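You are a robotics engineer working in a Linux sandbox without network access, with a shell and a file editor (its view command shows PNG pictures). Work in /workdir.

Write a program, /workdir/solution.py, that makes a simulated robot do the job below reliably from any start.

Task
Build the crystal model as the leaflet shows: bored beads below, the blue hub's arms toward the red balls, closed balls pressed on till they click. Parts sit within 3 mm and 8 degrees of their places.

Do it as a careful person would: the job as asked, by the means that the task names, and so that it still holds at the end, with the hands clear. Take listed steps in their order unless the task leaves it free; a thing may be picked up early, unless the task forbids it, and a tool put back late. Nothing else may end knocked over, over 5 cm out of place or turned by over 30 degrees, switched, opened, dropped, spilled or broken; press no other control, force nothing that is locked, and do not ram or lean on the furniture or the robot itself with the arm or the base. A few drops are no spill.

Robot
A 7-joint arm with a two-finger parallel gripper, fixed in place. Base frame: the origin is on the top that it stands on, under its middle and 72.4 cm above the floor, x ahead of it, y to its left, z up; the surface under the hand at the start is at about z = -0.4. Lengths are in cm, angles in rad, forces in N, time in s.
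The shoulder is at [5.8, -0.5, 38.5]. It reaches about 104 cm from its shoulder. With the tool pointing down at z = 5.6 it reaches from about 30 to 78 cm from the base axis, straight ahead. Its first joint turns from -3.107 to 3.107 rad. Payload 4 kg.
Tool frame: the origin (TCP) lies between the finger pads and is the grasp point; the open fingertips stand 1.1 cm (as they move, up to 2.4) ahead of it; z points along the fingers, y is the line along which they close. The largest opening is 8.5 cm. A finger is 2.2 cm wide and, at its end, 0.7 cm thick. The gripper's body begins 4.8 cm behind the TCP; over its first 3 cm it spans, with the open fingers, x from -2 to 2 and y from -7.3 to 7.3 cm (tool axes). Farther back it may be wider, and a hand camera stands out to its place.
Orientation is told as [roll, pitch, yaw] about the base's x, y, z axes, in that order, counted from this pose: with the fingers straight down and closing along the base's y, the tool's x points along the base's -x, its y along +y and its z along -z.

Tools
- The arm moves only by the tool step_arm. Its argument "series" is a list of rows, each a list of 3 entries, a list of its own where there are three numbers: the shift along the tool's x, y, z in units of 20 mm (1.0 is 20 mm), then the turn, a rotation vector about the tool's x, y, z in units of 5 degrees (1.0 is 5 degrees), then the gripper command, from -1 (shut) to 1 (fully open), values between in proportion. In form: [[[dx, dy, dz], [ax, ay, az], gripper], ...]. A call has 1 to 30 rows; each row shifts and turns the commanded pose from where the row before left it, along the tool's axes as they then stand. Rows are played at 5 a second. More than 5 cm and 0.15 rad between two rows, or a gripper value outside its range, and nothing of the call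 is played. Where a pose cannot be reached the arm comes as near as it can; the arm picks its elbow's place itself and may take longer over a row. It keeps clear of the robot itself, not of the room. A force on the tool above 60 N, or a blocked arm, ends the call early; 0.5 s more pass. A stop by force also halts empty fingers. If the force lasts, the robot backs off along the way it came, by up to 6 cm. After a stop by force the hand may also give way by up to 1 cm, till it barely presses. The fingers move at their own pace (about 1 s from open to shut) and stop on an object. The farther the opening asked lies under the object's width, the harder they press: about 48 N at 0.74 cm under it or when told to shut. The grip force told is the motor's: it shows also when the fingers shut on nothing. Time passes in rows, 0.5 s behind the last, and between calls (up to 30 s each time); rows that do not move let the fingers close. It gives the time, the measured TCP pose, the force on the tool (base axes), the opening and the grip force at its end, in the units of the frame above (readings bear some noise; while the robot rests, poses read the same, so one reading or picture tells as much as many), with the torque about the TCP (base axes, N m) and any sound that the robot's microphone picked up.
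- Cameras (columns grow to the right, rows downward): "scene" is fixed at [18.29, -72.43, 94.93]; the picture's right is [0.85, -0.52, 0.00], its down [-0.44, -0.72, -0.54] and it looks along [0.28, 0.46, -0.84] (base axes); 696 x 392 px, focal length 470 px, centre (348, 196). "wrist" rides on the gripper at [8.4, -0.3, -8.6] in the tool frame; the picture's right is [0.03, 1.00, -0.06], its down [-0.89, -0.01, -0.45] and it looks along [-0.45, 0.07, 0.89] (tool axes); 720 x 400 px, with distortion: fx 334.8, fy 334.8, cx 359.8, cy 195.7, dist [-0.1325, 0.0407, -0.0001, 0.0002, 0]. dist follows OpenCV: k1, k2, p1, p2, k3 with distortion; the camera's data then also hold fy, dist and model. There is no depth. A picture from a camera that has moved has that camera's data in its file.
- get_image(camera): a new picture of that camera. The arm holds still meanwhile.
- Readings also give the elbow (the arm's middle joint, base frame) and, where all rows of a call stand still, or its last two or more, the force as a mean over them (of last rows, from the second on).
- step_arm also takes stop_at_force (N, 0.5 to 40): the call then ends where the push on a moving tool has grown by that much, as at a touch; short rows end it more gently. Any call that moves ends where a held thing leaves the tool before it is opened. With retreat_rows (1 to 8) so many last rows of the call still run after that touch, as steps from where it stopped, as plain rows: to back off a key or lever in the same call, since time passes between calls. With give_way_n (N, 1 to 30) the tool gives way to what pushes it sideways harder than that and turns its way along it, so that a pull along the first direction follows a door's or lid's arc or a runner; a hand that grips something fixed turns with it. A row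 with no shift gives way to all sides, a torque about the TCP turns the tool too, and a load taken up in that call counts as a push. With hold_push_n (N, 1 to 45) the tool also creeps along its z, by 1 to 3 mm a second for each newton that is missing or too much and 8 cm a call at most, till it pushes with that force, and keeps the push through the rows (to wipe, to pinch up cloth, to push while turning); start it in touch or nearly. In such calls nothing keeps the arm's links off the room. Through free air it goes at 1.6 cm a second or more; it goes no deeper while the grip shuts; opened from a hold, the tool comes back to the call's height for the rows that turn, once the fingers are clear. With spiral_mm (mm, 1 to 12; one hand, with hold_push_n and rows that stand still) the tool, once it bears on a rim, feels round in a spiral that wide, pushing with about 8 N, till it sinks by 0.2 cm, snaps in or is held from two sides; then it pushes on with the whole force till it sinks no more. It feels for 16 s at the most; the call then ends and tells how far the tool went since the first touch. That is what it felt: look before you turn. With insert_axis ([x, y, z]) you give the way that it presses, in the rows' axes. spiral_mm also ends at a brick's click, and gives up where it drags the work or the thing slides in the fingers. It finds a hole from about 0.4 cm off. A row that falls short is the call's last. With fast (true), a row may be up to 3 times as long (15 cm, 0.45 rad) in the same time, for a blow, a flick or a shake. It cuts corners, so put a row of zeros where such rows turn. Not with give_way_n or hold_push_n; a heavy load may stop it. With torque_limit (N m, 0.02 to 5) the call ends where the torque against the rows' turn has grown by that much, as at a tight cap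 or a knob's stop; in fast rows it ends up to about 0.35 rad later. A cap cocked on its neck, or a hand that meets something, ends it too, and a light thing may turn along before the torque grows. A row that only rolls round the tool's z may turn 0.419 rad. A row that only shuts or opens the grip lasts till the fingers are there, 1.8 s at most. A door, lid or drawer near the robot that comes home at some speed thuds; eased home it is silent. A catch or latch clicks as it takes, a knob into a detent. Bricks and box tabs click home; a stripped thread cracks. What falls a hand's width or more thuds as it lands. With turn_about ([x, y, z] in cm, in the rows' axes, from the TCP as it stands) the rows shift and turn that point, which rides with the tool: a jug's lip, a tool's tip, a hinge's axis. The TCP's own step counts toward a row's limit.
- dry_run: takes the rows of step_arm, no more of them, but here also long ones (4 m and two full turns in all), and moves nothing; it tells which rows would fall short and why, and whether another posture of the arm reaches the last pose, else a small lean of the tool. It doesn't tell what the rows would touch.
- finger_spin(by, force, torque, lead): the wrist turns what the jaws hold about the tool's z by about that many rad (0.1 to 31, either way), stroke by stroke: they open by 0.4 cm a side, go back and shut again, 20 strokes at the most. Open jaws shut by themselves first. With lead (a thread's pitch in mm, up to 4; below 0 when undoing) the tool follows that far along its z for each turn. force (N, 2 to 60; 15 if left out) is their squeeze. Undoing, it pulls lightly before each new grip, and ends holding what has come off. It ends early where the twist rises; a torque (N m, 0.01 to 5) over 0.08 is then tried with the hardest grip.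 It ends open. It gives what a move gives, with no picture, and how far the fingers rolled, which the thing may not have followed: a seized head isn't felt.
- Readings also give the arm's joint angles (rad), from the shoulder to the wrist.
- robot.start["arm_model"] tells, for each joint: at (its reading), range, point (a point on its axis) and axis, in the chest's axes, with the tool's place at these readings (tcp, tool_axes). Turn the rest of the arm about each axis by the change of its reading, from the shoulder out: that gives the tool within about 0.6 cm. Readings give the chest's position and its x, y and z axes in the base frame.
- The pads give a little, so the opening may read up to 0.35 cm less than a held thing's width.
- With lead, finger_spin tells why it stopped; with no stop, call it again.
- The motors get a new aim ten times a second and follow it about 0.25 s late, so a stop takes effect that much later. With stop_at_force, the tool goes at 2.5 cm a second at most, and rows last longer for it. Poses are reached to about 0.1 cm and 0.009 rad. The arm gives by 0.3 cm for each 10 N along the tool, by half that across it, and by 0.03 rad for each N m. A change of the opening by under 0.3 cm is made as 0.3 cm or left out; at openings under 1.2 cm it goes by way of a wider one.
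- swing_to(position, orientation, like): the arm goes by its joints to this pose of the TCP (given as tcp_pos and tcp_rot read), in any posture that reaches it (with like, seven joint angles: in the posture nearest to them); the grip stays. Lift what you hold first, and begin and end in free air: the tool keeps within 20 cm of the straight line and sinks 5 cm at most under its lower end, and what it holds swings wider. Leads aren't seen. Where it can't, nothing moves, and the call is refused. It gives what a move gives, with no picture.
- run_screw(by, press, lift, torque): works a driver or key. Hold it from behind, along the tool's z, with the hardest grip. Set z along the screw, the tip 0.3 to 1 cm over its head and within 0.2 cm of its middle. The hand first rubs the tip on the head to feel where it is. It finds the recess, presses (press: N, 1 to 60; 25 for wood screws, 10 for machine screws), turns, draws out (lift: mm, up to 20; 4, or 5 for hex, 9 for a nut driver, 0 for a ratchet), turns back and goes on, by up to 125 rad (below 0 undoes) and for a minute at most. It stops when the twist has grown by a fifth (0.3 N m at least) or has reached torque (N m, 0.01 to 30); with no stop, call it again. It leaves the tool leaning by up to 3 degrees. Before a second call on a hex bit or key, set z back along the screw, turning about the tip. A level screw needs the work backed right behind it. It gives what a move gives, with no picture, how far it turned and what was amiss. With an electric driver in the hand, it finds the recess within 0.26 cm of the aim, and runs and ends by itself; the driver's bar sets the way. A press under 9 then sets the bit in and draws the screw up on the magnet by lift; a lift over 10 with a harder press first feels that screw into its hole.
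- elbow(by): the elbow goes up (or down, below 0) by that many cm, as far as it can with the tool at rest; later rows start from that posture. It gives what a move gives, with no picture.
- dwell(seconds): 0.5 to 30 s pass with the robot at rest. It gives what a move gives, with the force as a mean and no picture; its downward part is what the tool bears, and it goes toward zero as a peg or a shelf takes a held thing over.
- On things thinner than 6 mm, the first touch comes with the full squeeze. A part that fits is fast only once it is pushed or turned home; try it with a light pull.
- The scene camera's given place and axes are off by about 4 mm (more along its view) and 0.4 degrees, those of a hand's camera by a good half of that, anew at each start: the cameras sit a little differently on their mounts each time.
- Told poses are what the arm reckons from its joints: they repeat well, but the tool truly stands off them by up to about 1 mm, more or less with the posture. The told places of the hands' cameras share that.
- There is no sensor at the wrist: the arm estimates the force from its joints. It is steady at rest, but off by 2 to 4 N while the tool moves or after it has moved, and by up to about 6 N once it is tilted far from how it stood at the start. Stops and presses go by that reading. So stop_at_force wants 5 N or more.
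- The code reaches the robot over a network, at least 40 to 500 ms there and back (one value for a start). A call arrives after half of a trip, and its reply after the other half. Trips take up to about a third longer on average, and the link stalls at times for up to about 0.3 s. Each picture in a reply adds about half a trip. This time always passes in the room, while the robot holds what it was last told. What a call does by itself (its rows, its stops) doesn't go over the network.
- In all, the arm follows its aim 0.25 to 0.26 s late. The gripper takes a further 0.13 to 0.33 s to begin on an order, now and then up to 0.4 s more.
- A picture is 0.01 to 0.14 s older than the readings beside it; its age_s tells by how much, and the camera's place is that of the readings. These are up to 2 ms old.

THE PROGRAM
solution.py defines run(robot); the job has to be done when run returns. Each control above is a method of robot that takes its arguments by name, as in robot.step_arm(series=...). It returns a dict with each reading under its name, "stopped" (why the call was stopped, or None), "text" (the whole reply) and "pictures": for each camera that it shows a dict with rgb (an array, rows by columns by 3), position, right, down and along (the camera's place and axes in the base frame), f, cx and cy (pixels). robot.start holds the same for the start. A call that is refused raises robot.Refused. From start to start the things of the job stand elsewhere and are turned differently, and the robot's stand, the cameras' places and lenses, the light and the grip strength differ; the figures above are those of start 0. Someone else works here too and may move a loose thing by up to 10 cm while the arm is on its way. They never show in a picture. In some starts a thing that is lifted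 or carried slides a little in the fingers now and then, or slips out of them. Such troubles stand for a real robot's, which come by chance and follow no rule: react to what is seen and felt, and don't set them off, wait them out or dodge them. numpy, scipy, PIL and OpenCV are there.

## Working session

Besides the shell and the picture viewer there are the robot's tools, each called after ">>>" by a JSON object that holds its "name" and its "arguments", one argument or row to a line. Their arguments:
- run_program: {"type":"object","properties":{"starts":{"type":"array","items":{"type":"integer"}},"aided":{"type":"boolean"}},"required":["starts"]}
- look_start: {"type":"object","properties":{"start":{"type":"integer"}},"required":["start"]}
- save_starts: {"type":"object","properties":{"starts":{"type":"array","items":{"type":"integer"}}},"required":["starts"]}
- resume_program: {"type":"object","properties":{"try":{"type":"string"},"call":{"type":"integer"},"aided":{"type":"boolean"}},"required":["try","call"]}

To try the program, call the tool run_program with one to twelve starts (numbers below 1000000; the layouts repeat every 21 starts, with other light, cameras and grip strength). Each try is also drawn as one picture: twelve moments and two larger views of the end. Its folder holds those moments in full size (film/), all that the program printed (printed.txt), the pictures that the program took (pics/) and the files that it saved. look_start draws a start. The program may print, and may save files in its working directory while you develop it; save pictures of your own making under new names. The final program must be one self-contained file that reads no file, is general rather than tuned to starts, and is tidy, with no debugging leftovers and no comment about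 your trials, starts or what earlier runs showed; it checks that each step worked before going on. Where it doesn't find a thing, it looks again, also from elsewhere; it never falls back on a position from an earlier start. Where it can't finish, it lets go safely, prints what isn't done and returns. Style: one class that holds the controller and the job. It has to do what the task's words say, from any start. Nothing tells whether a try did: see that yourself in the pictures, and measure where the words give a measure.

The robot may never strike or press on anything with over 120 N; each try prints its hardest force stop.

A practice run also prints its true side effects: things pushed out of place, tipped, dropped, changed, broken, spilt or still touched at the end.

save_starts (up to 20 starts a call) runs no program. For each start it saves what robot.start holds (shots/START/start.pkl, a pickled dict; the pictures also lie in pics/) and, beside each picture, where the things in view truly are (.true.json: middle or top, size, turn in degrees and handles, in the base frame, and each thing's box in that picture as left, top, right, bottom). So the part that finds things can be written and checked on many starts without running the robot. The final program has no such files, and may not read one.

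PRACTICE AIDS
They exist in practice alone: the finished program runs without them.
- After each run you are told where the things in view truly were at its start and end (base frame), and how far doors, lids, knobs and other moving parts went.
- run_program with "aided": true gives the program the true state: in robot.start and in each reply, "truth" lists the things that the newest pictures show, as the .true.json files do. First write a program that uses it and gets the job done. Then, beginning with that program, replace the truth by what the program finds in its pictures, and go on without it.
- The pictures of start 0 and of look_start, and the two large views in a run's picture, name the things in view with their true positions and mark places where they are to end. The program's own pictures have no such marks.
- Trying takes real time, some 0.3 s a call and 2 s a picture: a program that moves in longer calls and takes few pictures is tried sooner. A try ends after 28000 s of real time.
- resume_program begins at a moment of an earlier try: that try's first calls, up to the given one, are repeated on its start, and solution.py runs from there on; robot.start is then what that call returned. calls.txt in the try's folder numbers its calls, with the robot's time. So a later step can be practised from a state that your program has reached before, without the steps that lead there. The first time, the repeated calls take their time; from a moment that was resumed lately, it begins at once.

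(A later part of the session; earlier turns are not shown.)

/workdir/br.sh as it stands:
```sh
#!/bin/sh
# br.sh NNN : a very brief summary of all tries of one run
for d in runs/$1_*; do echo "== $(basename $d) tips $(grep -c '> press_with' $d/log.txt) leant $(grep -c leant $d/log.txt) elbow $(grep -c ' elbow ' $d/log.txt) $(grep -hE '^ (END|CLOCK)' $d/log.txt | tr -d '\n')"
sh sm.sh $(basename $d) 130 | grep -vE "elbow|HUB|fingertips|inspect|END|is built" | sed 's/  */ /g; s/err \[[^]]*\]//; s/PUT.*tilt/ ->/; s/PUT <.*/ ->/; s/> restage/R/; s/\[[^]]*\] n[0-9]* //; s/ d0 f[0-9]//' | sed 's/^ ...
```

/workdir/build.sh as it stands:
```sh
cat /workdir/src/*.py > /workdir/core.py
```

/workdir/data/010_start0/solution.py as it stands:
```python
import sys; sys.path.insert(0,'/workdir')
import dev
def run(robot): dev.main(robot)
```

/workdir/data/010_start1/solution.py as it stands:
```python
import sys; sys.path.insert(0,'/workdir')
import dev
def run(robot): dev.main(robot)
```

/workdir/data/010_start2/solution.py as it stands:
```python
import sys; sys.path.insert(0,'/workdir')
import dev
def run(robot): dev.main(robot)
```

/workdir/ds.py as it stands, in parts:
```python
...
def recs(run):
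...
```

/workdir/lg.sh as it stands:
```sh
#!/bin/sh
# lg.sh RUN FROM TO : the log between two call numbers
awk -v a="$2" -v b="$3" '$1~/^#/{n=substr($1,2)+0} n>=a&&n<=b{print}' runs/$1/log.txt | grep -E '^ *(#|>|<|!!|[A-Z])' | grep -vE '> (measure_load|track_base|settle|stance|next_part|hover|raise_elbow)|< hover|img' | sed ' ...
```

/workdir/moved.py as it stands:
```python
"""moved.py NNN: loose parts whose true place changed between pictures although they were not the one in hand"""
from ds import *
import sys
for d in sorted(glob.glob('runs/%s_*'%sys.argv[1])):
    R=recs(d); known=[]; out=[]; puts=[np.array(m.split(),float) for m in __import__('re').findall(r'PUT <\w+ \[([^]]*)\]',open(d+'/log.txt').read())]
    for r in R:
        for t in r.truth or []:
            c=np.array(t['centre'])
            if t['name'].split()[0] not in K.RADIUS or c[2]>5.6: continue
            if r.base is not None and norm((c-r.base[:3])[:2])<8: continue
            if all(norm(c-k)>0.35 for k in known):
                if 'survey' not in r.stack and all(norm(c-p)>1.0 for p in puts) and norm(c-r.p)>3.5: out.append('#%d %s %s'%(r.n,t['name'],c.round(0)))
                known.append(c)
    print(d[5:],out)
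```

>>> {"name": "run_program", "arguments": {
  "starts": [628,633,623,625,626,631],
  "aided": true
}}

```text
start 628: the program ran to its end; ended at 921 s after 775 calls; force stops 0; side effects: none; picture: runs/050_start628/film.png
truly, at the start (base frame, cm): crystal model base middle [48.5, -7.8, 6.5], turned 22.0 degrees; green bead middle [39.2, -14.6, 0.9], turned -151.0 degrees; green bead middle [19.6, -29.9, 0.9], turned 115.0 degrees; green bead middle [29.9, -3.5, 0.9], turned -67.0 degrees; green bead middle [70.0, -18.0, 0.9], turned -147.0 degrees; red bead middle [25.0, -29.0, 0.6], turned 54.0 degrees; blue hub middle [76.0, -4.2, 4.1], turned 146.0 degrees; green ball middle [8.5, -25.0, 0.9], turned 45.0 degrees; green ball middle [54.0, -21.4, 0.9], turned -124.0 degrees; green ball middle [64.1, 5.5, 0.9], turned 17.0 degrees; green ball middle [38.4, 1.6, 0.9], turned -147.0 degrees; red ball middle [34.8, -22.2, 1.9], turned -125.0 degrees; red ball middle [23.3, -17.9, 1.9], turned -117.0 degrees; red ball middle [64.6, -8.6, 1.9], turned -124.0 degrees; red ball middle [77.9, -12.2, 1.9], turned 179.0 degrees; red ball middle [85.5, -10.6, 1.9], turned 11.0 degrees
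truly, at the end (base frame, cm): crystal model base middle [48.2, -7.8, 6.5], turned 20.0 degrees; green bead middle [51.1, -1.4, 3.7], turned -137.0 degrees; green bead middle [54.6, -10.7, 3.7], turned 173.0 degrees; green bead middle [41.8, -4.8, 3.7], turned -60.0 degrees; green bead middle [45.2, -14.2, 3.7], turned -111.0 degrees; red bead middle [48.1, -7.8, 3.7], turned 109.0 degrees; blue hub middle [48.2, -7.8, 8.6], turned 110.0 degrees; green ball middle [54.6, -10.8, 13.7], turned 119.0 degrees; green ball middle [41.7, -4.8, 13.7], turned -111.0 degrees; green ball middle [45.2, -14.2, 13.7], turned -4.0 degrees; green ball middle [51.1, -1.4, 13.7], turned -164.0 degrees; red ball middle [46.4, -3.1, 8.8], turned -110.0 degrees; red ball middle [43.5, -9.5, 8.8], turned -64.0 degrees; red ball middle [52.9, -6.1, 8.8], turned -115.0 degrees; red ball middle [48.2, -7.8, 13.8], turned 130.0 degrees; red ball middle [49.9, -12.5, 8.8], turned -173.0 degrees
The model is built.

start 633: the program ran to its end; ended at 1246 s after 869 calls; force stops 0; side effects: none; picture: runs/050_start633/film.png
truly, at the start (base frame, cm): crystal model base middle [26.5, 28.6, 7.1], turned 102.0 degrees; green bead middle [28.8, 3.2, 2.6], turned -144.0 degrees; green bead middle [16.5, 11.1, 1.4], turned -79.0 degrees; green bead middle [39.1, -6.9, 1.4], turned -39.0 degrees; green bead middle [23.8, -3.8, 2.6], turned 104.0 degrees; red bead middle [38.9, 4.8, 1.2], turned -166.0 degrees; blue hub middle [40.6, 53.9, 3.5], turned -111.0 degrees; green ball middle [31.5, 16.8, 1.5], turned 95.0 degrees; green ball middle [39.9, 23.7, 1.5], turned 5.0 degrees; green ball middle [34.2, 52.0, 2.7], turned -73.0 degrees; green ball middle [42.2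, 40.1, 1.5], turned -171.0 degrees; red ball middle [36.4, 13.0, 2.5], turned -62.0 degrees; red ball middle [23.8, 64.3, 2.5], turned 125.0 degrees; red ball middle [27.9, 73.5, 1.3], turned 4.0 degrees; red ball middle [28.7, 41.9, 2.5], turned 130.0 degrees; red ball middle [18.9, 68.0, 1.3], turned 29.0 degrees
truly, at the end (base frame, cm): crystal model base middle [26.5, 28.6, 7.1], turned 103.0 degrees; green bead middle [30.3, 34.6, 4.3], turned -113.0 degrees; green bead middle [22.7, 22.7, 4.3], turned -101.0 degrees; green bead middle [20.5, 32.4, 4.3], turned 62.0 degrees; green bead middle [32.5, 24.8, 4.3], turned 37.0 degrees; red bead middle [26.5, 28.6, 4.3], turned -145.0 degrees; blue hub middle [26.5, 28.6, 9.2], turned -77.0 degrees; green ball middle [30.3, 34.6, 14.3], turned 127.0 degrees; green ball middle [20.6, 32.4, 14.3], turned 35.0 degrees; green ball middle [32.5, 24.8, 14.3], turned -90.0 degrees; green ball middle [22.7, 22.7, 14.3], turned -164.0 degrees; red ball middle [25.4, 33.5, 9.3], turned -131.0 degrees; red ball middle [21.6, 27.5, 9.3], turned 47.0 degrees; red ball middle [26.5, 28.6, 14.3], turned 125.0 degrees; red ball middle [31.4, 29.7, 9.3], turned 112.0 degrees; red ball middle [27.6, 23.7, 9.3], turned -115.0 degrees
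The model is built.

start 623: the program ran to its end; ended at 995 s after 792 calls; force stops 0; side effects: none; picture: runs/050_start623/film.png
truly, at the start (base frame, cm): crystal model base middle [53.0, 6.9, 7.0], turned 41.0 degrees; green bead middle [53.4, -8.8, 1.4], turned 45.0 degrees; green bead middle [32.5, -10.5, 2.6], turned 87.0 degrees; green bead middle [44.2, -13.5, 1.4], turned 169.0 degrees; green bead middle [80.0, 28.6, 2.6], turned -109.0 degrees; red bead middle [41.8, 16.1, 1.2], turned -76.0 degrees; blue hub middle [60.1, 27.5, 2.1], turned -9.0 degrees; green ball middle [37.3, 4.6, 2.7], turned 137.0 degrees; green ball middle [39.0, -17.9, 1.5], turned 125.0 degrees; green ball middle [71.4, 30.1, 2.7], turned -6.0 degrees; green ball middle [81.9, 39.3, 1.5], turned -111.0 degrees; red ball middle [30.3, 6.9, 1.3], turned -141.0 degrees; red ball middle [32.3, -15.1, 2.5], turned 6.0 degrees; red ball middle [91.6, 22.3, 1.3], turned -144.0 degrees; red ball middle [62.9, 16.9, 2.5], turned 155.0 degrees; red ball middle [74.9, 12.4, 1.3], turned -109.0 degrees
truly, at the end (base frame, cm): crystal model base middle [53.0, 6.9, 7.0], turned 41.0 degrees; green bead middle [53.5, 14.0, 4.2], turned 94.0 degrees; green bead middle [52.4, -0.1, 4.2], turned 101.0 degrees; green bead middle [46.0, 7.5, 4.2], turned -150.0 degrees; green bead middle [60.1, 6.4, 4.2], turned -132.0 degrees; red bead middle [53.0, 6.9, 4.2], turned -106.0 degrees; blue hub middle [53.0, 7.0, 9.2], turned 41.0 degrees; green ball middle [53.5, 14.0, 14.3], turned 146.0 degrees; green ball middle [45.9, 7.4, 14.3], turned 163.0 degrees; green ball middle [52.5, -0.1, 14.3], turned -28.0 degrees; green ball middle [60.0, 6.4, 14.3],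 turned -13.0 degrees; red ball middle [53.0, 6.9, 14.3], turned -151.0 degrees; red ball middle [49.2, 3.7, 9.3], turned 11.0 degrees; red ball middle [56.3, 3.1, 9.3], turned -44.0 degrees; red ball middle [56.8, 10.2, 9.3], turned 82.0 degrees; red ball middle [49.7, 10.7, 9.3], turned -91.0 degrees
The model is built.

start 625: the program ran to its end; ended at 650 s after 564 calls; force stops 0; side effects: none; picture: runs/050_start625/film.png
truly, at the start (base frame, cm): crystal model base middle [36.0, -23.6, 6.4], turned -6.0 degrees; green bead middle [2.5, -35.0, 0.7], turned -78.0 degrees; green bead middle [17.9, -13.3, 0.7], turned 19.0 degrees; green bead middle [17.3, -30.8, 1.9], turned 102.0 degrees; green bead middle [46.9, -39.9, 0.7], turned -47.0 degrees; red bead middle [15.0, -23.2, 1.7], turned 18.0 degrees; blue hub middle [59.2, -29.4, 4.0], turned 34.0 degrees; green ball middle [-5.4, -21.9, 0.8], turned 86.0 degrees; green ball middle [40.5, -37.3, 0.8], turned 36.0 degrees; green ball middle [49.8, -26.3, 2.0], turned 63.0 degrees; green ball middle [76.2, -33.1, 0.8], turned -114.0 degrees; red ball middle [32.1, -36.0, 0.6], turned 24.0 degrees; red ball middle [71.0, -20.2, 1.8], turned 123.0 degrees; red ball middle [78.5, -27.2, 0.6], turned -10.0 degrees; red ball middle [63.9, -19.6, 1.8], turned 2.0 degrees; red ball middle [2.6, -25.1, 1.8], turned 69.0 degrees
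truly, at the end (base frame, cm): crystal model base middle [36.0, -23.6, 6.4], turned -6.0 degrees; green bead middle [41.4, -19.2, 3.6], turned 3.0 degrees; green bead middle [40.5, -29.1, 3.6], turned 0.0 degrees; green bead middle [30.5, -28.1, 3.6], turned 114.0 degrees; green bead middle [31.5, -18.1, 3.6], turned -39.0 degrees; red bead middle [36.0, -23.6, 3.6], turned 61.0 degrees; blue hub middle [36.0, -23.6, 8.5], turned -5.0 degrees; green ball middle [41.5, -19.1, 13.6], turned 179.0 degrees; green ball middle [30.5, -28.1, 13.6], turned 32.0 degrees; green ball middle [31.5, -18.1, 13.6], turned 59.0 degrees; green ball middle [40.5, -29.1, 13.6], turned -129.0 degrees; red ball middle [36.5, -18.6, 8.6], turned 132.0 degrees; red ball middle [41.0, -24.1, 8.6], turned -175.0 degrees; red ball middle [36.0, -23.6, 13.6], turned 54.0 degrees; red ball middle [31.0, -23.1, 8.6], turned -9.0 degrees; red ball middle [35.5, -28.6, 8.6], turned -145.0 degrees
The model is built.

start 626: the program ran to its end; ended at 825 s after 623 calls; force stops 0; side effects: none; picture: runs/050_start626/film.png
truly, at the start (base frame, cm): crystal model base middle [27.9, 34.9, 6.7], turned 91.0 degrees; green bead middle [41.0, 27.2, 1.1], turned 81.0 degrees; green bead middle [40.8, 6.9, 1.1], turned 134.0 degrees; green bead middle [38.3, -3.4, 1.1], turned 60.0 degrees; green bead middle [27.9, 5.7, 2.3], turned 10.0 degrees; red bead middle [15.7, 17.7, 0.8], turned 95.0 degrees; blue hub middle [45.0, 54.3, 3.1], turned 80.0 degrees; green ball middle [28.4, 48.9, 2.3], turned -113.0 degrees; green ball middle [39.5, 17.4, 1.1], turned 147.0 degrees; green ball middle [33.5, 78.3, 1.1], turned 29.0 degrees; green ball middle [44.4, 45.1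, 1.1], turned 144.0 degrees; red ball middle [20.1, 51.3, 2.1], turned 57.0 degrees; red ball middle [39.3, 11.2, 0.9], turned -171.0 degrees; red ball middle [41.1, 34.4, 0.9], turned -122.0 degrees; red ball middle [20.8, 18.7, 2.1], turned -76.0 degrees; red ball middle [38.9, 65.5, 0.9], turned -67.0 degrees
truly, at the end (base frame, cm): crystal model base middle [27.9, 34.9, 6.7], turned 91.0 degrees; green bead middle [32.8, 40.0, 3.9], turned 103.0 degrees; green bead middle [22.9, 29.9, 3.9], turned 177.0 degrees; green bead middle [33.0, 30.1, 3.9], turned 135.0 degrees; green bead middle [22.8, 39.9, 3.9], turned 55.0 degrees; red bead middle [27.8, 34.9, 3.9], turned 84.0 degrees; blue hub middle [27.9, 34.9, 8.8], turned 91.0 degrees; green ball middle [32.8, 40.0, 13.9], turned -122.0 degrees; green ball middle [22.9, 29.9, 13.9], turned -180.0 degrees; green ball middle [32.9, 30.0, 13.9], turned 119.0 degrees; green ball middle [22.8, 39.8, 13.9], turned 163.0 degrees; red ball middle [22.9, 34.9, 9.0], turned 80.0 degrees; red ball middle [27.9, 34.9, 14.0], turned -151.0 degrees; red ball middle [32.9, 35.0, 9.0], turned -137.0 degrees; red ball middle [27.8, 39.9, 9.0], turned -147.0 degrees; red ball middle [27.9, 29.9, 9.0], turned -68.0 degrees
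The model is built.

start 631: the program ran to its end; ended at 993 s after 738 calls; force stops 0; side effects: none; picture: runs/050_start631/film.png
truly, at the start (base frame, cm): crystal model base middle [37.0, -28.3, 6.4], turned -6.0 degrees; green bead middle [11.6, -32.4, 0.7], turned 131.0 degrees; green bead middle [20.3, -22.1, 1.9], turned -47.0 degrees; green bead middle [27.5, -40.3, 0.7], turned 73.0 degrees; green bead middle [38.5, -40.6, 0.7], turned -156.0 degrees; red bead middle [5.7, -39.5, 0.5], turned 177.0 degrees; blue hub middle [55.3, -43.5, 2.8], turned -98.0 degrees; green ball middle [0.0, -26.6, 2.0], turned 145.0 degrees; green ball middle [6.7, -16.6, 2.0], turned 118.0 degrees; green ball middle [47.1, -33.4, 0.8], turned -86.0 degrees; green ball middle [71.5, -42.2, 0.8], turned -180.0 degrees; red ball middle [15.2, -16.7, 1.8], turned -119.0 degrees; red ball middle [0.8, -37.2, 0.6], turned -165.0 degrees; red ball middle [79.6, -33.6, 0.6], turned 82.0 degrees; red ball middle [58.9, -37.2, 1.8], turned -142.0 degrees; red ball middle [54.4, -19.9, 0.6], turned 63.0 degrees
truly, at the end (base frame, cm): crystal model base middle [37.0, -28.3, 6.4], turned -6.0 degrees; green bead middle [42.5, -23.8, 3.6], turned -178.0 degrees; green bead middle [41.4, -33.8, 3.6], turned -39.0 degrees; green bead middle [31.4, -32.7, 3.6], turned 104.0 degrees; green bead middle [32.6, -22.7, 3.6], turned -121.0 degrees; red bead middle [37.0, -28.3, 3.6], turned -149.0 degrees; blue hub middle [37.0, -28.2, 8.5], turned -97.0 degrees; green ball middle [32.6, -22.8, 13.6], turned -164.0 degrees; green ball middle [41.4, -33.8, 13.6], turned 117.0 degrees; green ball middle [42.5, -23.8, 13.6], turned -109.0 degrees; green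 ball middle [31.5, -32.7, 13.6], turned 155.0 degrees; red ball middle [42.0, -28.8, 8.6], turned 88.0 degrees; red ball middle [36.5, -33.2, 8.6], turned -12.0 degrees; red ball middle [37.0, -28.3, 13.6], turned -165.0 degrees; red ball middle [32.0, -27.7, 8.6], turned 150.0 degrees; red ball middle [37.5, -23.3, 8.6], turned 62.0 degrees
The model is built.
```

```bash
cd /workdir && cp v/core_047.py solution.py; sh br.sh 050 700; python moved.py 050
```

```text
== 050_start623 tips 2 leant 0 elbow 36  CLOCK 994.9 END built 15 cpu 74
R <blue hole None> 0.00; -> 0;#341 t440 5 [40.65, 16.63, 16.55] [-0.005, -0.136, -3.033] F [-0.7, 0.7, -0.6] g 0.0 33.4 q [ 0.5 0.6 0.2 1.9 -0.2 0.8 -0.1] S;!! a part slipped out of the fingers;R <red hole None> 0.00; -> 0;R <red hole 103> 0.00; -> 71;R <red hole 102> 0.00; -> 0;R <green hole None> 0.00; -> 0;

== 050_start625 tips 1 leant 0 elbow 10  CLOCK 649.5 END built 15 cpu 53
!! a part is not where it was;#148 t185 7 [20.71, -27.39, 6.61] [0.007, 0.002, 1.942] F [1.0, 0.3, 0.4] g 0.0 19.6 q [-1.1 0.8 0. 2.3 -0.2 0.1 0.1] STOP s;!! a part slipped out of the fingers;!! the fingers met something;R <red hole None> 0.00; -> 0;

== 050_start626 tips 2 leant 0 elbow 19  CLOCK 825.1 END built 15 cpu 63
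R <red hole 105> 0.00; -> 0;R <green hole None> 0.00; -> 0;

== 050_start628 tips 4 leant 0 elbow 11  CLOCK 920.9 END built 15 cpu 74
!! a part is not where it was;R <red hole None> 0.00; -> 0;#383 t465 7 [55.57, 2.62, 7.18] [0.0, 0.002, -1.732] F [1.4, -1.5, 0.2] g 0.0 24.9 q [-0.1 0.9 -0.2 1.7 0.2 0.6 1.2] STOP sto;!! a part slipped out of the fingers;> search red;R <red hole 50> 0.00; -> 124;R <red hole 56> 0.00; -> 71;R <red hole 105> 0.00; -> 0;

== 050_start631 tips 4 leant 0 elbow 25  CLOCK 992.7 END built 15 cpu 64
R <red hole None> 0.00; -> 0;R <red hole None> 0.00; -> 0;R <green hole None> 0.00; -> 0;R <green hole 75> 0.00; -> 58;R <green hole 118> 0.00; -> 0;

== 050_start633 tips 1 leant 0 elbow 44  CLOCK 1246.0 END built 15 cpu 80
R <green hole 4> 0.00; -> 0;R <green hole 3> 0.00; -> 0;R <red hole None> 0.00; -> 0;;!! a part slipped out of the fingers;> search red;R <red hole 51> 0.00; -> 102;R <red hole 73> 0.00; -> 75;R <red hole 99> 0.00; -> 0;R <red hole 71> 0.00; -> 75;R <red hole 101> 0.00; -> 0;

050_start623 ['#345 red ball [51. 19.  1.]']
050_start625 ['#137 green bead [ 23. -11.   1.]', '#154 green bead [ 12. -31.   2.]']
050_start626 []
050_start628 ['#326 red ball [75. -8.  2.]', '#329 red ball [74. -7.  2.]', '#390 red ball [56.  1.  1.]']
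050_start631 []
050_start633 ['#394 red ball [21. 38.  1.]']
```

```bash
cd /workdir && sh lg.sh 050_start625 108 185 120; echo; sh lg.sh 050_start628 316 330 120; python - <<'E'
from ds import *
for run,c,a,b in (('050_start625',(17.9,-13.3),100,140),('050_start628',(77.9,-12.2),290,330)):
    print([(r.n,[t['centre'][:2] for t in r.truth if 'b' in t['name'] and norm(np.array(t['centre'][:2])-c)<6.5 and 'board' not in t['name']]) for r in recs('runs/'+run) if a<=r.n<=b])
E
```

```text
#108 t140 5 [31.47 -18.08 19.54] [0.0 -0.002 2.505] F [-0.5 -0.5 -0.4] g 4.2 0.0 q [-0.8 0.4 -0.2 2.2 0.2 0.5 -0.2] 
> view_of_seated green (5,5) 4.40
< view_of_seated view
ADDED ('green' (5 5) 4.4) TRUE green bead err [ 0.05 -0.02 -0.07] yaw -39.0 tilt 0 cpu 16
> add green bead (-5,5) 4.40
> fetch green bead arr
< next_part <green [ 17.35 -30.85 1.9 ] n10 hole 2 d0 f0>
< stance z[ 0. -0. 1.]
> pick <green [ 17.35 -30.85 1.9 ] n10 hole 2 d0 f1> generator
#111 t142 5 [17.27 -30.85 14.07] [-0.005 0.005 2.878] F [0.3 0.5 -1.7] g 4.2 0.1 q [-1.4 0.6 -0.3 2.2 0.4 0.4 0.6] 
#112 t143 2 [17.35 -30.88 9.07] [-0.002 0.002 2.88] F [0.9 -0.5 -0.7] g 4.2 0.1 q 
#114 t145 1 [17.36 -30.87 9.08] [0.0 0.002 2.88] F [0.9 -0.5 -0.9] g 4.8 0.1 q 
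#115 t147 3 [17.33 -30.87 3.96] [-0.002 0.002 2.88] F [-0.1 -0.1 -0.4] g 4.8 0.1 q 
#116 t148 1 [17.34 -30.82 3.06] [0.0 0.002 2.88] F [-0.3 -0.1 -0.4] g 4.8 0.1 q 
#117 t150 1 [17.37 -30.84 3.06] [0.0 0.002 2.88] F [-0.7 -0.2 0.0] g 3.16 38.2 q 
#118 t150 1 [17.36 -30.78 4.06] [0.0 0.002 2.88] F [0.3 -0.6 -0.3] g 3.16 37.9 q 
#119 t151 2 [17.33 -30.83 6.88] [0.0 0.002 2.878] F [-0.4 0.6 -0.2] g 3.16 37.7 q 
< pick True
LOAD [-0.01 0. 1.17] lean 0 TRUE green bead err [ 0.02 -0.03 3.81] yaw 102.0 tilt 0
> thread bead (-5,5) 4.40
#121 t153 3 [20.32 -22.33 6.87] [0.005 0.0 3.025] F [0.2 0.6 -0.7] g 3.16 37.9 q 
#123 t154 3 [20.34 -22.32 14.13] [0.003 0.001 3.025] F [-0.4 -1.0 -0.7] g 3.16 37.6 q 
#124 t156 4 [30.55 -28.02 19.18] [0.0 -0.004 -3.037] F [0.1 -1.6 -1.5] g 3.16 38.0 q 
#125 elbow 2.8 t157 dev 7.2 -> 5.0 [-0.01 -0.04 0.05] {'out of reach approached as far as the arm can': 'row 1'}
> check_base view
< track_base True
BASE [ 36. -23.6 -0.88] 84.06 TRUE crystal model base err [-0. 0. -0.08] yaw -6.0 tilt 0
LOAD [-0.01 0. 1.15] lean 0 TRUE green bead err [ 0.03 0.03 -0.02] yaw 122.0 tilt 0
#127 t158 2 [30.55 -28.04 16.67] [0.002 -0.004 -3.039] F [-0.2 -1.4 -1.5] g 3.16 37.7 q 
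AT [ 30.54 -28.05 15.52] TRUE green bead err [ 0.04 0.05 -2.58] yaw 122.0 tilt 0
#128 t161 8 [30.52 -28.06 15.12] [-0.004 0.005 -3.03] F [-0.2 -0.8 0.3] g 3.16 37.6 q 
LOAD [0. 0.01 1.14] lean 0 TRUE green bead err [ 0.03 0.04 -0.02] yaw 123.0 tilt 0
> check_base view
< track_base True
BASE [ 36.01 -23.59 -0.88] 84.05 TRUE crystal model base err [ 0.01 0.01 -0.08] yaw -6.0 tilt 0
#130 t164 3 [30.51 -28.08 8.97] [-0.004 0.005 -3.03] F [-0.6 0.3 -0.9] g 3.16 38.1 q 
#131 t165 1 [30.51 -28.08 8.97] [-0.004 0.005 -3.038] F [-0.5 0.2 -0.7] g 4.2 0.1 q 
#132 t167 5 [30.53 -28.02 19.53] [-0.002 0.005 -3.037] F [0.8 -0.6 -1.1] g 4.2 0.1 q [-1.1 0.5 -0.3 2. 0.2 0.6 0.7] 
> view_of_seated green (-5,5) 4.40
< view_of_seated view
ADDED ('green' (-5 5) 4.4) TRUE green bead err [ 0.02 0.06 -0.08] yaw 114.0 tilt 0 cpu 18
> add green bead (-5,-5) 4.40
> fetch green bead arr
< next_part <green [ 17.93 -13.32 0.69] n9 hole 6 d0 f0>
< stance z[ 0. -0. 1.]
> pick <green [ 17.93 -13.32 0.69] n9 hole 6 d0 f1> generator
#135 t169 5 [23.66 -21.14 13.5] [-0.078 -0.115 2.608] F [0.7 0.5 -0.1] g 4.2 0.1 q [-1. 0.6 -0.1 2.3 0.1 0.4 0.3] 
#136 t171 5 [18.53 -14.91 7.53] [-0.002 -0.274 1.969] F [0.0 0.0 0.3] g 4.2 0.0 q [-1. 0.8 -0. 2.4 -0.2 0.2 -0. ] 
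!! a part is not where it was
> add green bead (-5,-5) 4.40
> fetch green bead arr
< next_part <green [ 2.44 -35.02 0.7 ] n10 hole 2 d0 f0>
< stance z[ 0. -0. 1.]
> pick <green [ 2.44 -35.02 0.7 ] n10 hole 2 d0 f1> generator
#139 t174 7 [2.53 -34.98 7.86] [0.002 0.004 1.443] F [-0.1 0.2 -1.5] g 4.2 0.1 q [-1.6 0.7 0.1 2.2 -0.2 0.2 0.1] 
#141 t176 1 [2.44 -35.08 7.83] [0.002 0.004 1.443] F [-0.9 0.1 -0.8] g 4.8 0.0 q 
#142 t179 2 [2.47 -35.09 2.83] [0.0 0.004 1.443] F [-0.9 0.4 -0.7] g 4.8 0.0 q 
#143 t180 1 [2.46 -35.07 1.85] [0.002 0.004 1.443] F [0.0 -0.8 0.2] g 4.8 0.0 q 
#144 t181 1 [2.46 -35.06 1.88] [0.0 0.004 1.443] F [0.1 -0.8 0.5] g 3.12 38.4 q 
#145 t182 1 [2.4 -34.96 2.84] [0.002 0.004 1.443] F [0.6 0.0 -0.3] g 3.12 37.8 q 
#146 t183 2 [2.45 -35.01 5.64] [0.0 0.004 1.443] F [0.4 1.0 -0.9] g 3.12 37.8 q 
< pick True
LOAD [-0.04 0. 1.18] lean 0 TRUE green bead err [-0.05 0.03 3.76] yaw -78.0 tilt 0
> thread bead (-5,-5) 4.40
#148 t185 7 [20.71 -27.39 6.61] [0.007 0.002 1.942] F [1.0 0.3 0.4] g 0.0 19.6 q [-1.1 0.8 0. 2.3 -0.2 0.1 0.1] STOP row
#149 t187 1 [20.72 -27.39 6.6] [0.005 0.002 1.943] F [0.4 -0.1 0.6] g 4.16 0.0 q 
!! a part slipped out of the fingers
> add green bead (-5,-5) 4.40
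> fetch green bead arr
< next_part <green [ 22.63 -10.8 0.58] n1 hole 6 d0 f0>
> inspect <green [ 22.63 -10.8 0.58] n1 hole 6 d0 f0>
> look_at [ 22.63 -10.8 0.58] 0.32 0.60 21
#150 t189 1 [20.71 -27.39 6.59] [0.005 0.002 1.943] F [0.4 0.0 0.6] g 8.52 0.1 q 
#152 t190 1 [20.7 -27.31 7.95] [0.005 0.002 1.943] F [0.5 0.1 -0.1] g 8.52 0.0 q 
#153 t192 9 [24.53 -10.74 11.72] [0.002 -0.208 -3.136] F [-0.9 0.2 -1.0] g 8.52 0.1 q [-0.4 0.6 0.1 2.4 0.2 0.3 0.3] 
< stance z[ 0. -0. 1.]
> pick <green [ 22.65 -10.81 0.57] n2 hole 5 d0 f1> generator
#156 t193 2 [24.35 -10.81 7.6] [0.002 -0.279 -3.14] F [1.0 -0.5 -1.4] g 8.52 0.0 q 
#158 t195 1 [24.35 -10.82 7.62] [0.002 -0.279 3.134] F [1.1 -0.4 -1.2] g 4.84 0.1 q 
#159 t198 2 [22.94 -10.8 2.84] [0.002 -0.279 3.134] F [-0.1 -0.6 -1.3] g 4.84 0.0 q 
#160 t199 1 [22.94 -10.79 1.9] [0.002 -0.279 3.134] F [0.2 0.2 -0.7] g 4.84 0.1 q 
#161 t200 1 [22.93 -10.78 1.93] [0.002 -0.279 3.134] F [0.3 0.1 -0.3] g 3.12 37.7 q 
#162 t201 1 [22.96 -10.74 2.86] [0.002 -0.277 3.136] F [0.5 0.3 -1.2] g 3.12 37.8 q 
#163 t202 2 [23.81 -10.83 5.56] [0.002 -0.277 3.134] F [0.4 1.4 -0.3] g 3.12 31.9 q 
< pick True
LOAD [0.12 0. 1.4 ] lean 16 TRUE green bead err [ 0.74 -0.03 3.48] yaw 20.0 tilt 0
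> thread bead (-5,-5) 4.40
#165 t204 5 [23.76 -10.82 19.14] [0.002 -0.277 3.134] F [0.2 0.0 -1.6] g 3.12 37.7 q [-0.3 0.4 0.1 2.3 0.1 0.7 0.3] 
#166 t206 7 [40.8 -29.14 19.29] [-0.002 -0.283 2.88] F [0.2 -0.4 -1.5] g 3.12 37.4 q [-0.6 0.8 0.1 1.5 0. 1.1 0.4] 
> check_base view
< track_base True
BASE [ 35.93 -23.57 -0.88] 83.99 TRUE crystal model base err [-0.07 0.03 -0.08] yaw -6.0 tilt 0
LOAD [0.26 0.01 1.18] lean 16 TRUE green bead err [ 0.02 -0.02 -0.02] yaw 6.0 tilt 0
#168 t207 2 [40.52 -29.03 16.71] [0.0 -0.281 2.88] F [0.6 0.3 0.4] g 3.12 37.4 q 
#169 t208 1 [40.54 -29.04 16.76] [0.0 -0.281 2.88] F [0.7 0.1 0.2] g 3.12 37.7 q 
#170 t209 1 [40.54 -29.05 16.75] [0.0 -0.281 2.871] F [0.6 0.0 0.3] g 3.12 38.4 q 
#171 t210 1 [40.54 -29.04 16.84] [0.0 -0.281 2.871] F [0.6 0.1 0.3] g 3.12 37.2 q 
AT [ 40.46 -29.03 15.63] TRUE green bead err [-0.24 0.07 -2.47] yaw 6.0 tilt 0
#172 t212 9 [40.55 -29.07 15.19] [0.0 -0.281 2.871] F [-0.2 -0.5 0.0] g 3.12 37.9 q 
LOAD [ 0.21 -0.01 1.24] lean 16 TRUE green bead err [ 0.02 -0.02 -0.06] yaw 5.0 tilt 0
> check_base view
< track_base True
BASE [ 35.97 -23.58 -0.85] 83.99 TRUE crystal model base err [-0.03 0.02 -0.05] yaw -6.0 tilt 0
#174 t215 3 [40.51 -29.06 9.01] [0.002 -0.278 2.869] F [2.8 -2.9 -0.1] g 3.12 37.2 q 
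#175 t217 1 [40.43 -29.0 8.91] [0.002 -0.279 2.869] F [0.4 -0.1 -0.8] g 4.2 0.1 q 
#176 t218 5 [40.48 -29.01 19.51] [0.002 -0.276 2.869] F [0.4 0.2 -0.1] g 4.2 0.2 q [-0.6 0.7 0.1 1.5 0. 1.1 0.4] 
> view_of_seated green (-5,-5) 4.40
< view_of_seated view
ADDED ('green' (-5 -5) 4.4) TRUE green bead err [-0.08 0.03 -0.05] yaw 0.0 tilt 0 cpu 22
> add green bead (5,-5) 4.40
> fetch green bead arr
< next_part <green [ 11.57 -30.8 1.95] n2 hole 8 d0 f0>
> inspect <green [ 11.57 -30.8 1.95] n2 hole 8 d0 f0>
> look_at [ 11.57 -30.8 1.95] -0.49 0.60 21
#178 t221 1 [40.47 -29.0 19.49] [0.002 -0.279 2.869] F [0.4 0.1 -0.3] g 8.52 0.0 q 
#180 t223 8 [12.42 -32.49 13.02] [-0.07 -0.195 2.449] F [-0.3 -0.6 -0.8] g 8.52 0.0 q [-1.2 0.7 0.2 2. -0.1 0.6 0.7] 
< stance z[ 0. -0. 1.]
> pick <green [ 11.59 -30.79 1.95] n3 hole 5 d0 f1> generator
#183 t225 6 [11.64 -30.85 9.11] [0.0 0.0 1.702] F [0.0 -0.7 0.6] g 8.52 0.0 q [-1.3 0.7 0.1 2.3 -0.5 0.2 0.4] 
#185 t227 1 [11.61 -30.81 9.11] [0.0 0.0 1.702] F [-0.2 -0.3 0.6] g 4.8 0.0 q 

#316 t383 1 [44.06 -9.73 10.27] [0.001 -0.135 2.92] F [-1.3 0.3 20.9] g 2.95 39.0 q 
#317 t384 1 [44.07 -9.74 10.24] [0.0 -0.135 2.92] F [-2.8 0.5 27.3] g 2.95 39.0 q 
#318 t384 1 [44.05 -9.73 10.04] [0.0 -0.133 2.921] F [-3.9 0.5 28.6] g 2.95 38.2 q {'heard': 'snap'}
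#319 t385 1 [44.04 -9.73 10.03] [0.002 -0.133 2.921] F [4.0 -0.9 -6.5] g 2.95 39.1 q 
#320 t387 1 [44.04 -9.73 10.02] [0.002 -0.131 2.921] F [1.4 0.1 0.5] g 3.85 0.1 q 
#321 t388 4 [43.98 -9.73 19.93] [-0.002 -0.136 2.922] F [0.6 -1.4 -0.6] g 3.85 0.1 q 
> view_of_seated red (-5,0) 9.40
< view_of_seated view
ADDED ('red' (-5 0) 9.4) TRUE red ball err [-0.08 0.03 -0.02] yaw -63.0 tilt 0 cpu 37
> add red ball (0,-5) 9.40
> fetch red ball arr
< next_part <red [ 77.8 -12.3 1.85] n6 hole None d0 f0>
< stance z[0. 0. 1.]
> pick <red [ 77.8 -12.3 1.85] n6 hole None d0 f1> generator
#324 t392 9 [77.22 -12.92 19.48] [-0.002 0.138 -2.36] F [1.9 0.4 -0.6] g 3.85 0.0 q [-0.2 1.2 0.1 0.5 -0.2 1.4 1.1] 
#325 t394 4 [77.19 -12.87 9.02] [-0.003 0.138 -2.358] F [-0.5 -0.3 0.4] g 3.85 0.1 q 
!! a part is not where it was
> add red ball (0,-5) 9.40
> fetch red ball arr
< next_part <red [ 85.41 -10.66 1.82] n6 hole None d0 f0>
< stance z[0. 0. 1.]
> pick <red [ 85.41 -10.66 1.82] n6 hole None d0 f1> generator
< pick False
> restage <red [ 85.41 -10.66 1.82] n6 hole None d0 f1> 0.00
> pick <red [ 85.41 -10.66 1.82] n6 hole None d0 f1> generator
#328 t397 9 [83.88 -10.02 9.02] [-0.003 0.277 2.749] F [0.1 -0.6 0.6] g 3.85 0.1 q [-0. 1.3 0.3 0.6 -0.3 1. -0.2] 
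#330 t399 1 [83.87 -10.0 9.02] [-0.003 0.277 2.751] F [-0.1 -0.8 0.6] g 4.45 0.0 q 
[(105, [[17.9, -13.3]]), (109, [[17.9, -13.3]]), (113, [[17.9, -13.3]]), (126, [[17.9, -13.3]]), (129, [[17.9, -13.3]]), (133, [[17.9, -13.3]]), (137, [[22.7, -10.8]]), (140, [[22.8, -10.8]])]
[(297, [[77.9, -12.2]]), (309, [[77.9, -12.2]]), (312, [[77.9, -12.2]]), (322, [[77.9, -12.2]]), (326, [[74.9, -7.6]]), (329, [[74.3, -6.8]])]
```

```bash
cd /workdir && grep -n -B9 -A12 -m1 "fingers met" runs/050_start625/log.txt | cut -c1-190 | sed 's/  */ /g'; grep -c "fingers met" runs/*/log.txt | grep -v ":0"
```

```text
671- < stance z[0. 0. 1.]
672- > pick <red [ 71.04 -20.27 1.65] n5 hole None d0 f1> generator
673- #341 t401 7 [51.19, -24.88, 16.52] [0.057, -0.033, 3.103] F [0.6, 0.0, 0.4] g 3.8 0.0 q [-0.3 0.8 0.2 1.6 -0.1 0.8 0.5] 
674- #342 t403 6 [71.02, -20.35, 14.01] [0.004, -0.002, 2.356] F [0.1, -0.2, 0.3] g 3.8 0.0 q [-0.2 1.2 0.4 0.8 -0.3 1.3 -0.3] 
675- #343 t404 2 [71.05, -20.37, 8.84] [0.002, -0.002, 2.356] F [0.6, -0.7, 1.0] g 3.8 0.1 q 
676- #344 img wrist
677- #345 t405 1 [71.03, -20.33, 8.82] [0.004, -0.002, 2.356] F [0.4, -0.4, 0.5] g 4.4 0.0 q 
678- #346 t408 3 [71.16, -20.28, 4.19] [0.004, -0.002, 2.356] F [1.9, 0.8, 1.0] g 4.36 0.2 q STOP stopped in row 3: the force on the tool changed by as much as was asked; the commande
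679- #347 t409 2 [71.0, -20.3, 8.82] [0.004, -0.002, 2.356] F [-0.9, 0.0, -0.9] g 4.4 0.0 q 
680: !! the fingers met something
681- !! the fingers met something
682- !! the fingers met something
683- > add red ball (0,-5) 9.40
684- > fetch red ball arr
685- > next_part red ball
686- < next_part <red [ 78.54 -27.19 0.54] n4 hole None d0 f0>
687- > stance <red [ 78.54 -27.19 0.54] n4 hole None d0 f1> ball
688- < stance z[0. 0. 1.]
689- > pick <red [ 78.54 -27.19 0.54] n4 hole None d0 f1> generator
690- < pick False
691- > restage <red [ 78.54 -27.19 0.54] n4 hole None d0 f1> 0.00
692- > pick <red [ 78.54 -27.19 0.54] n4 hole None d0 f1> generator
runs/036_start520/log.txt:3
runs/050_start625/log.txt:3
```

```bash
cd /workdir && sh build.sh && cp core.py solution.py && cp core.py v/core_051.py && awk 'length>120' solution.py | head; python -c "import solution"; wc -l solution.py; df -h /workdir | tail -1
```

```text
1772 solution.py
/dev/vda        252G  9.2G   72G  12% /
```

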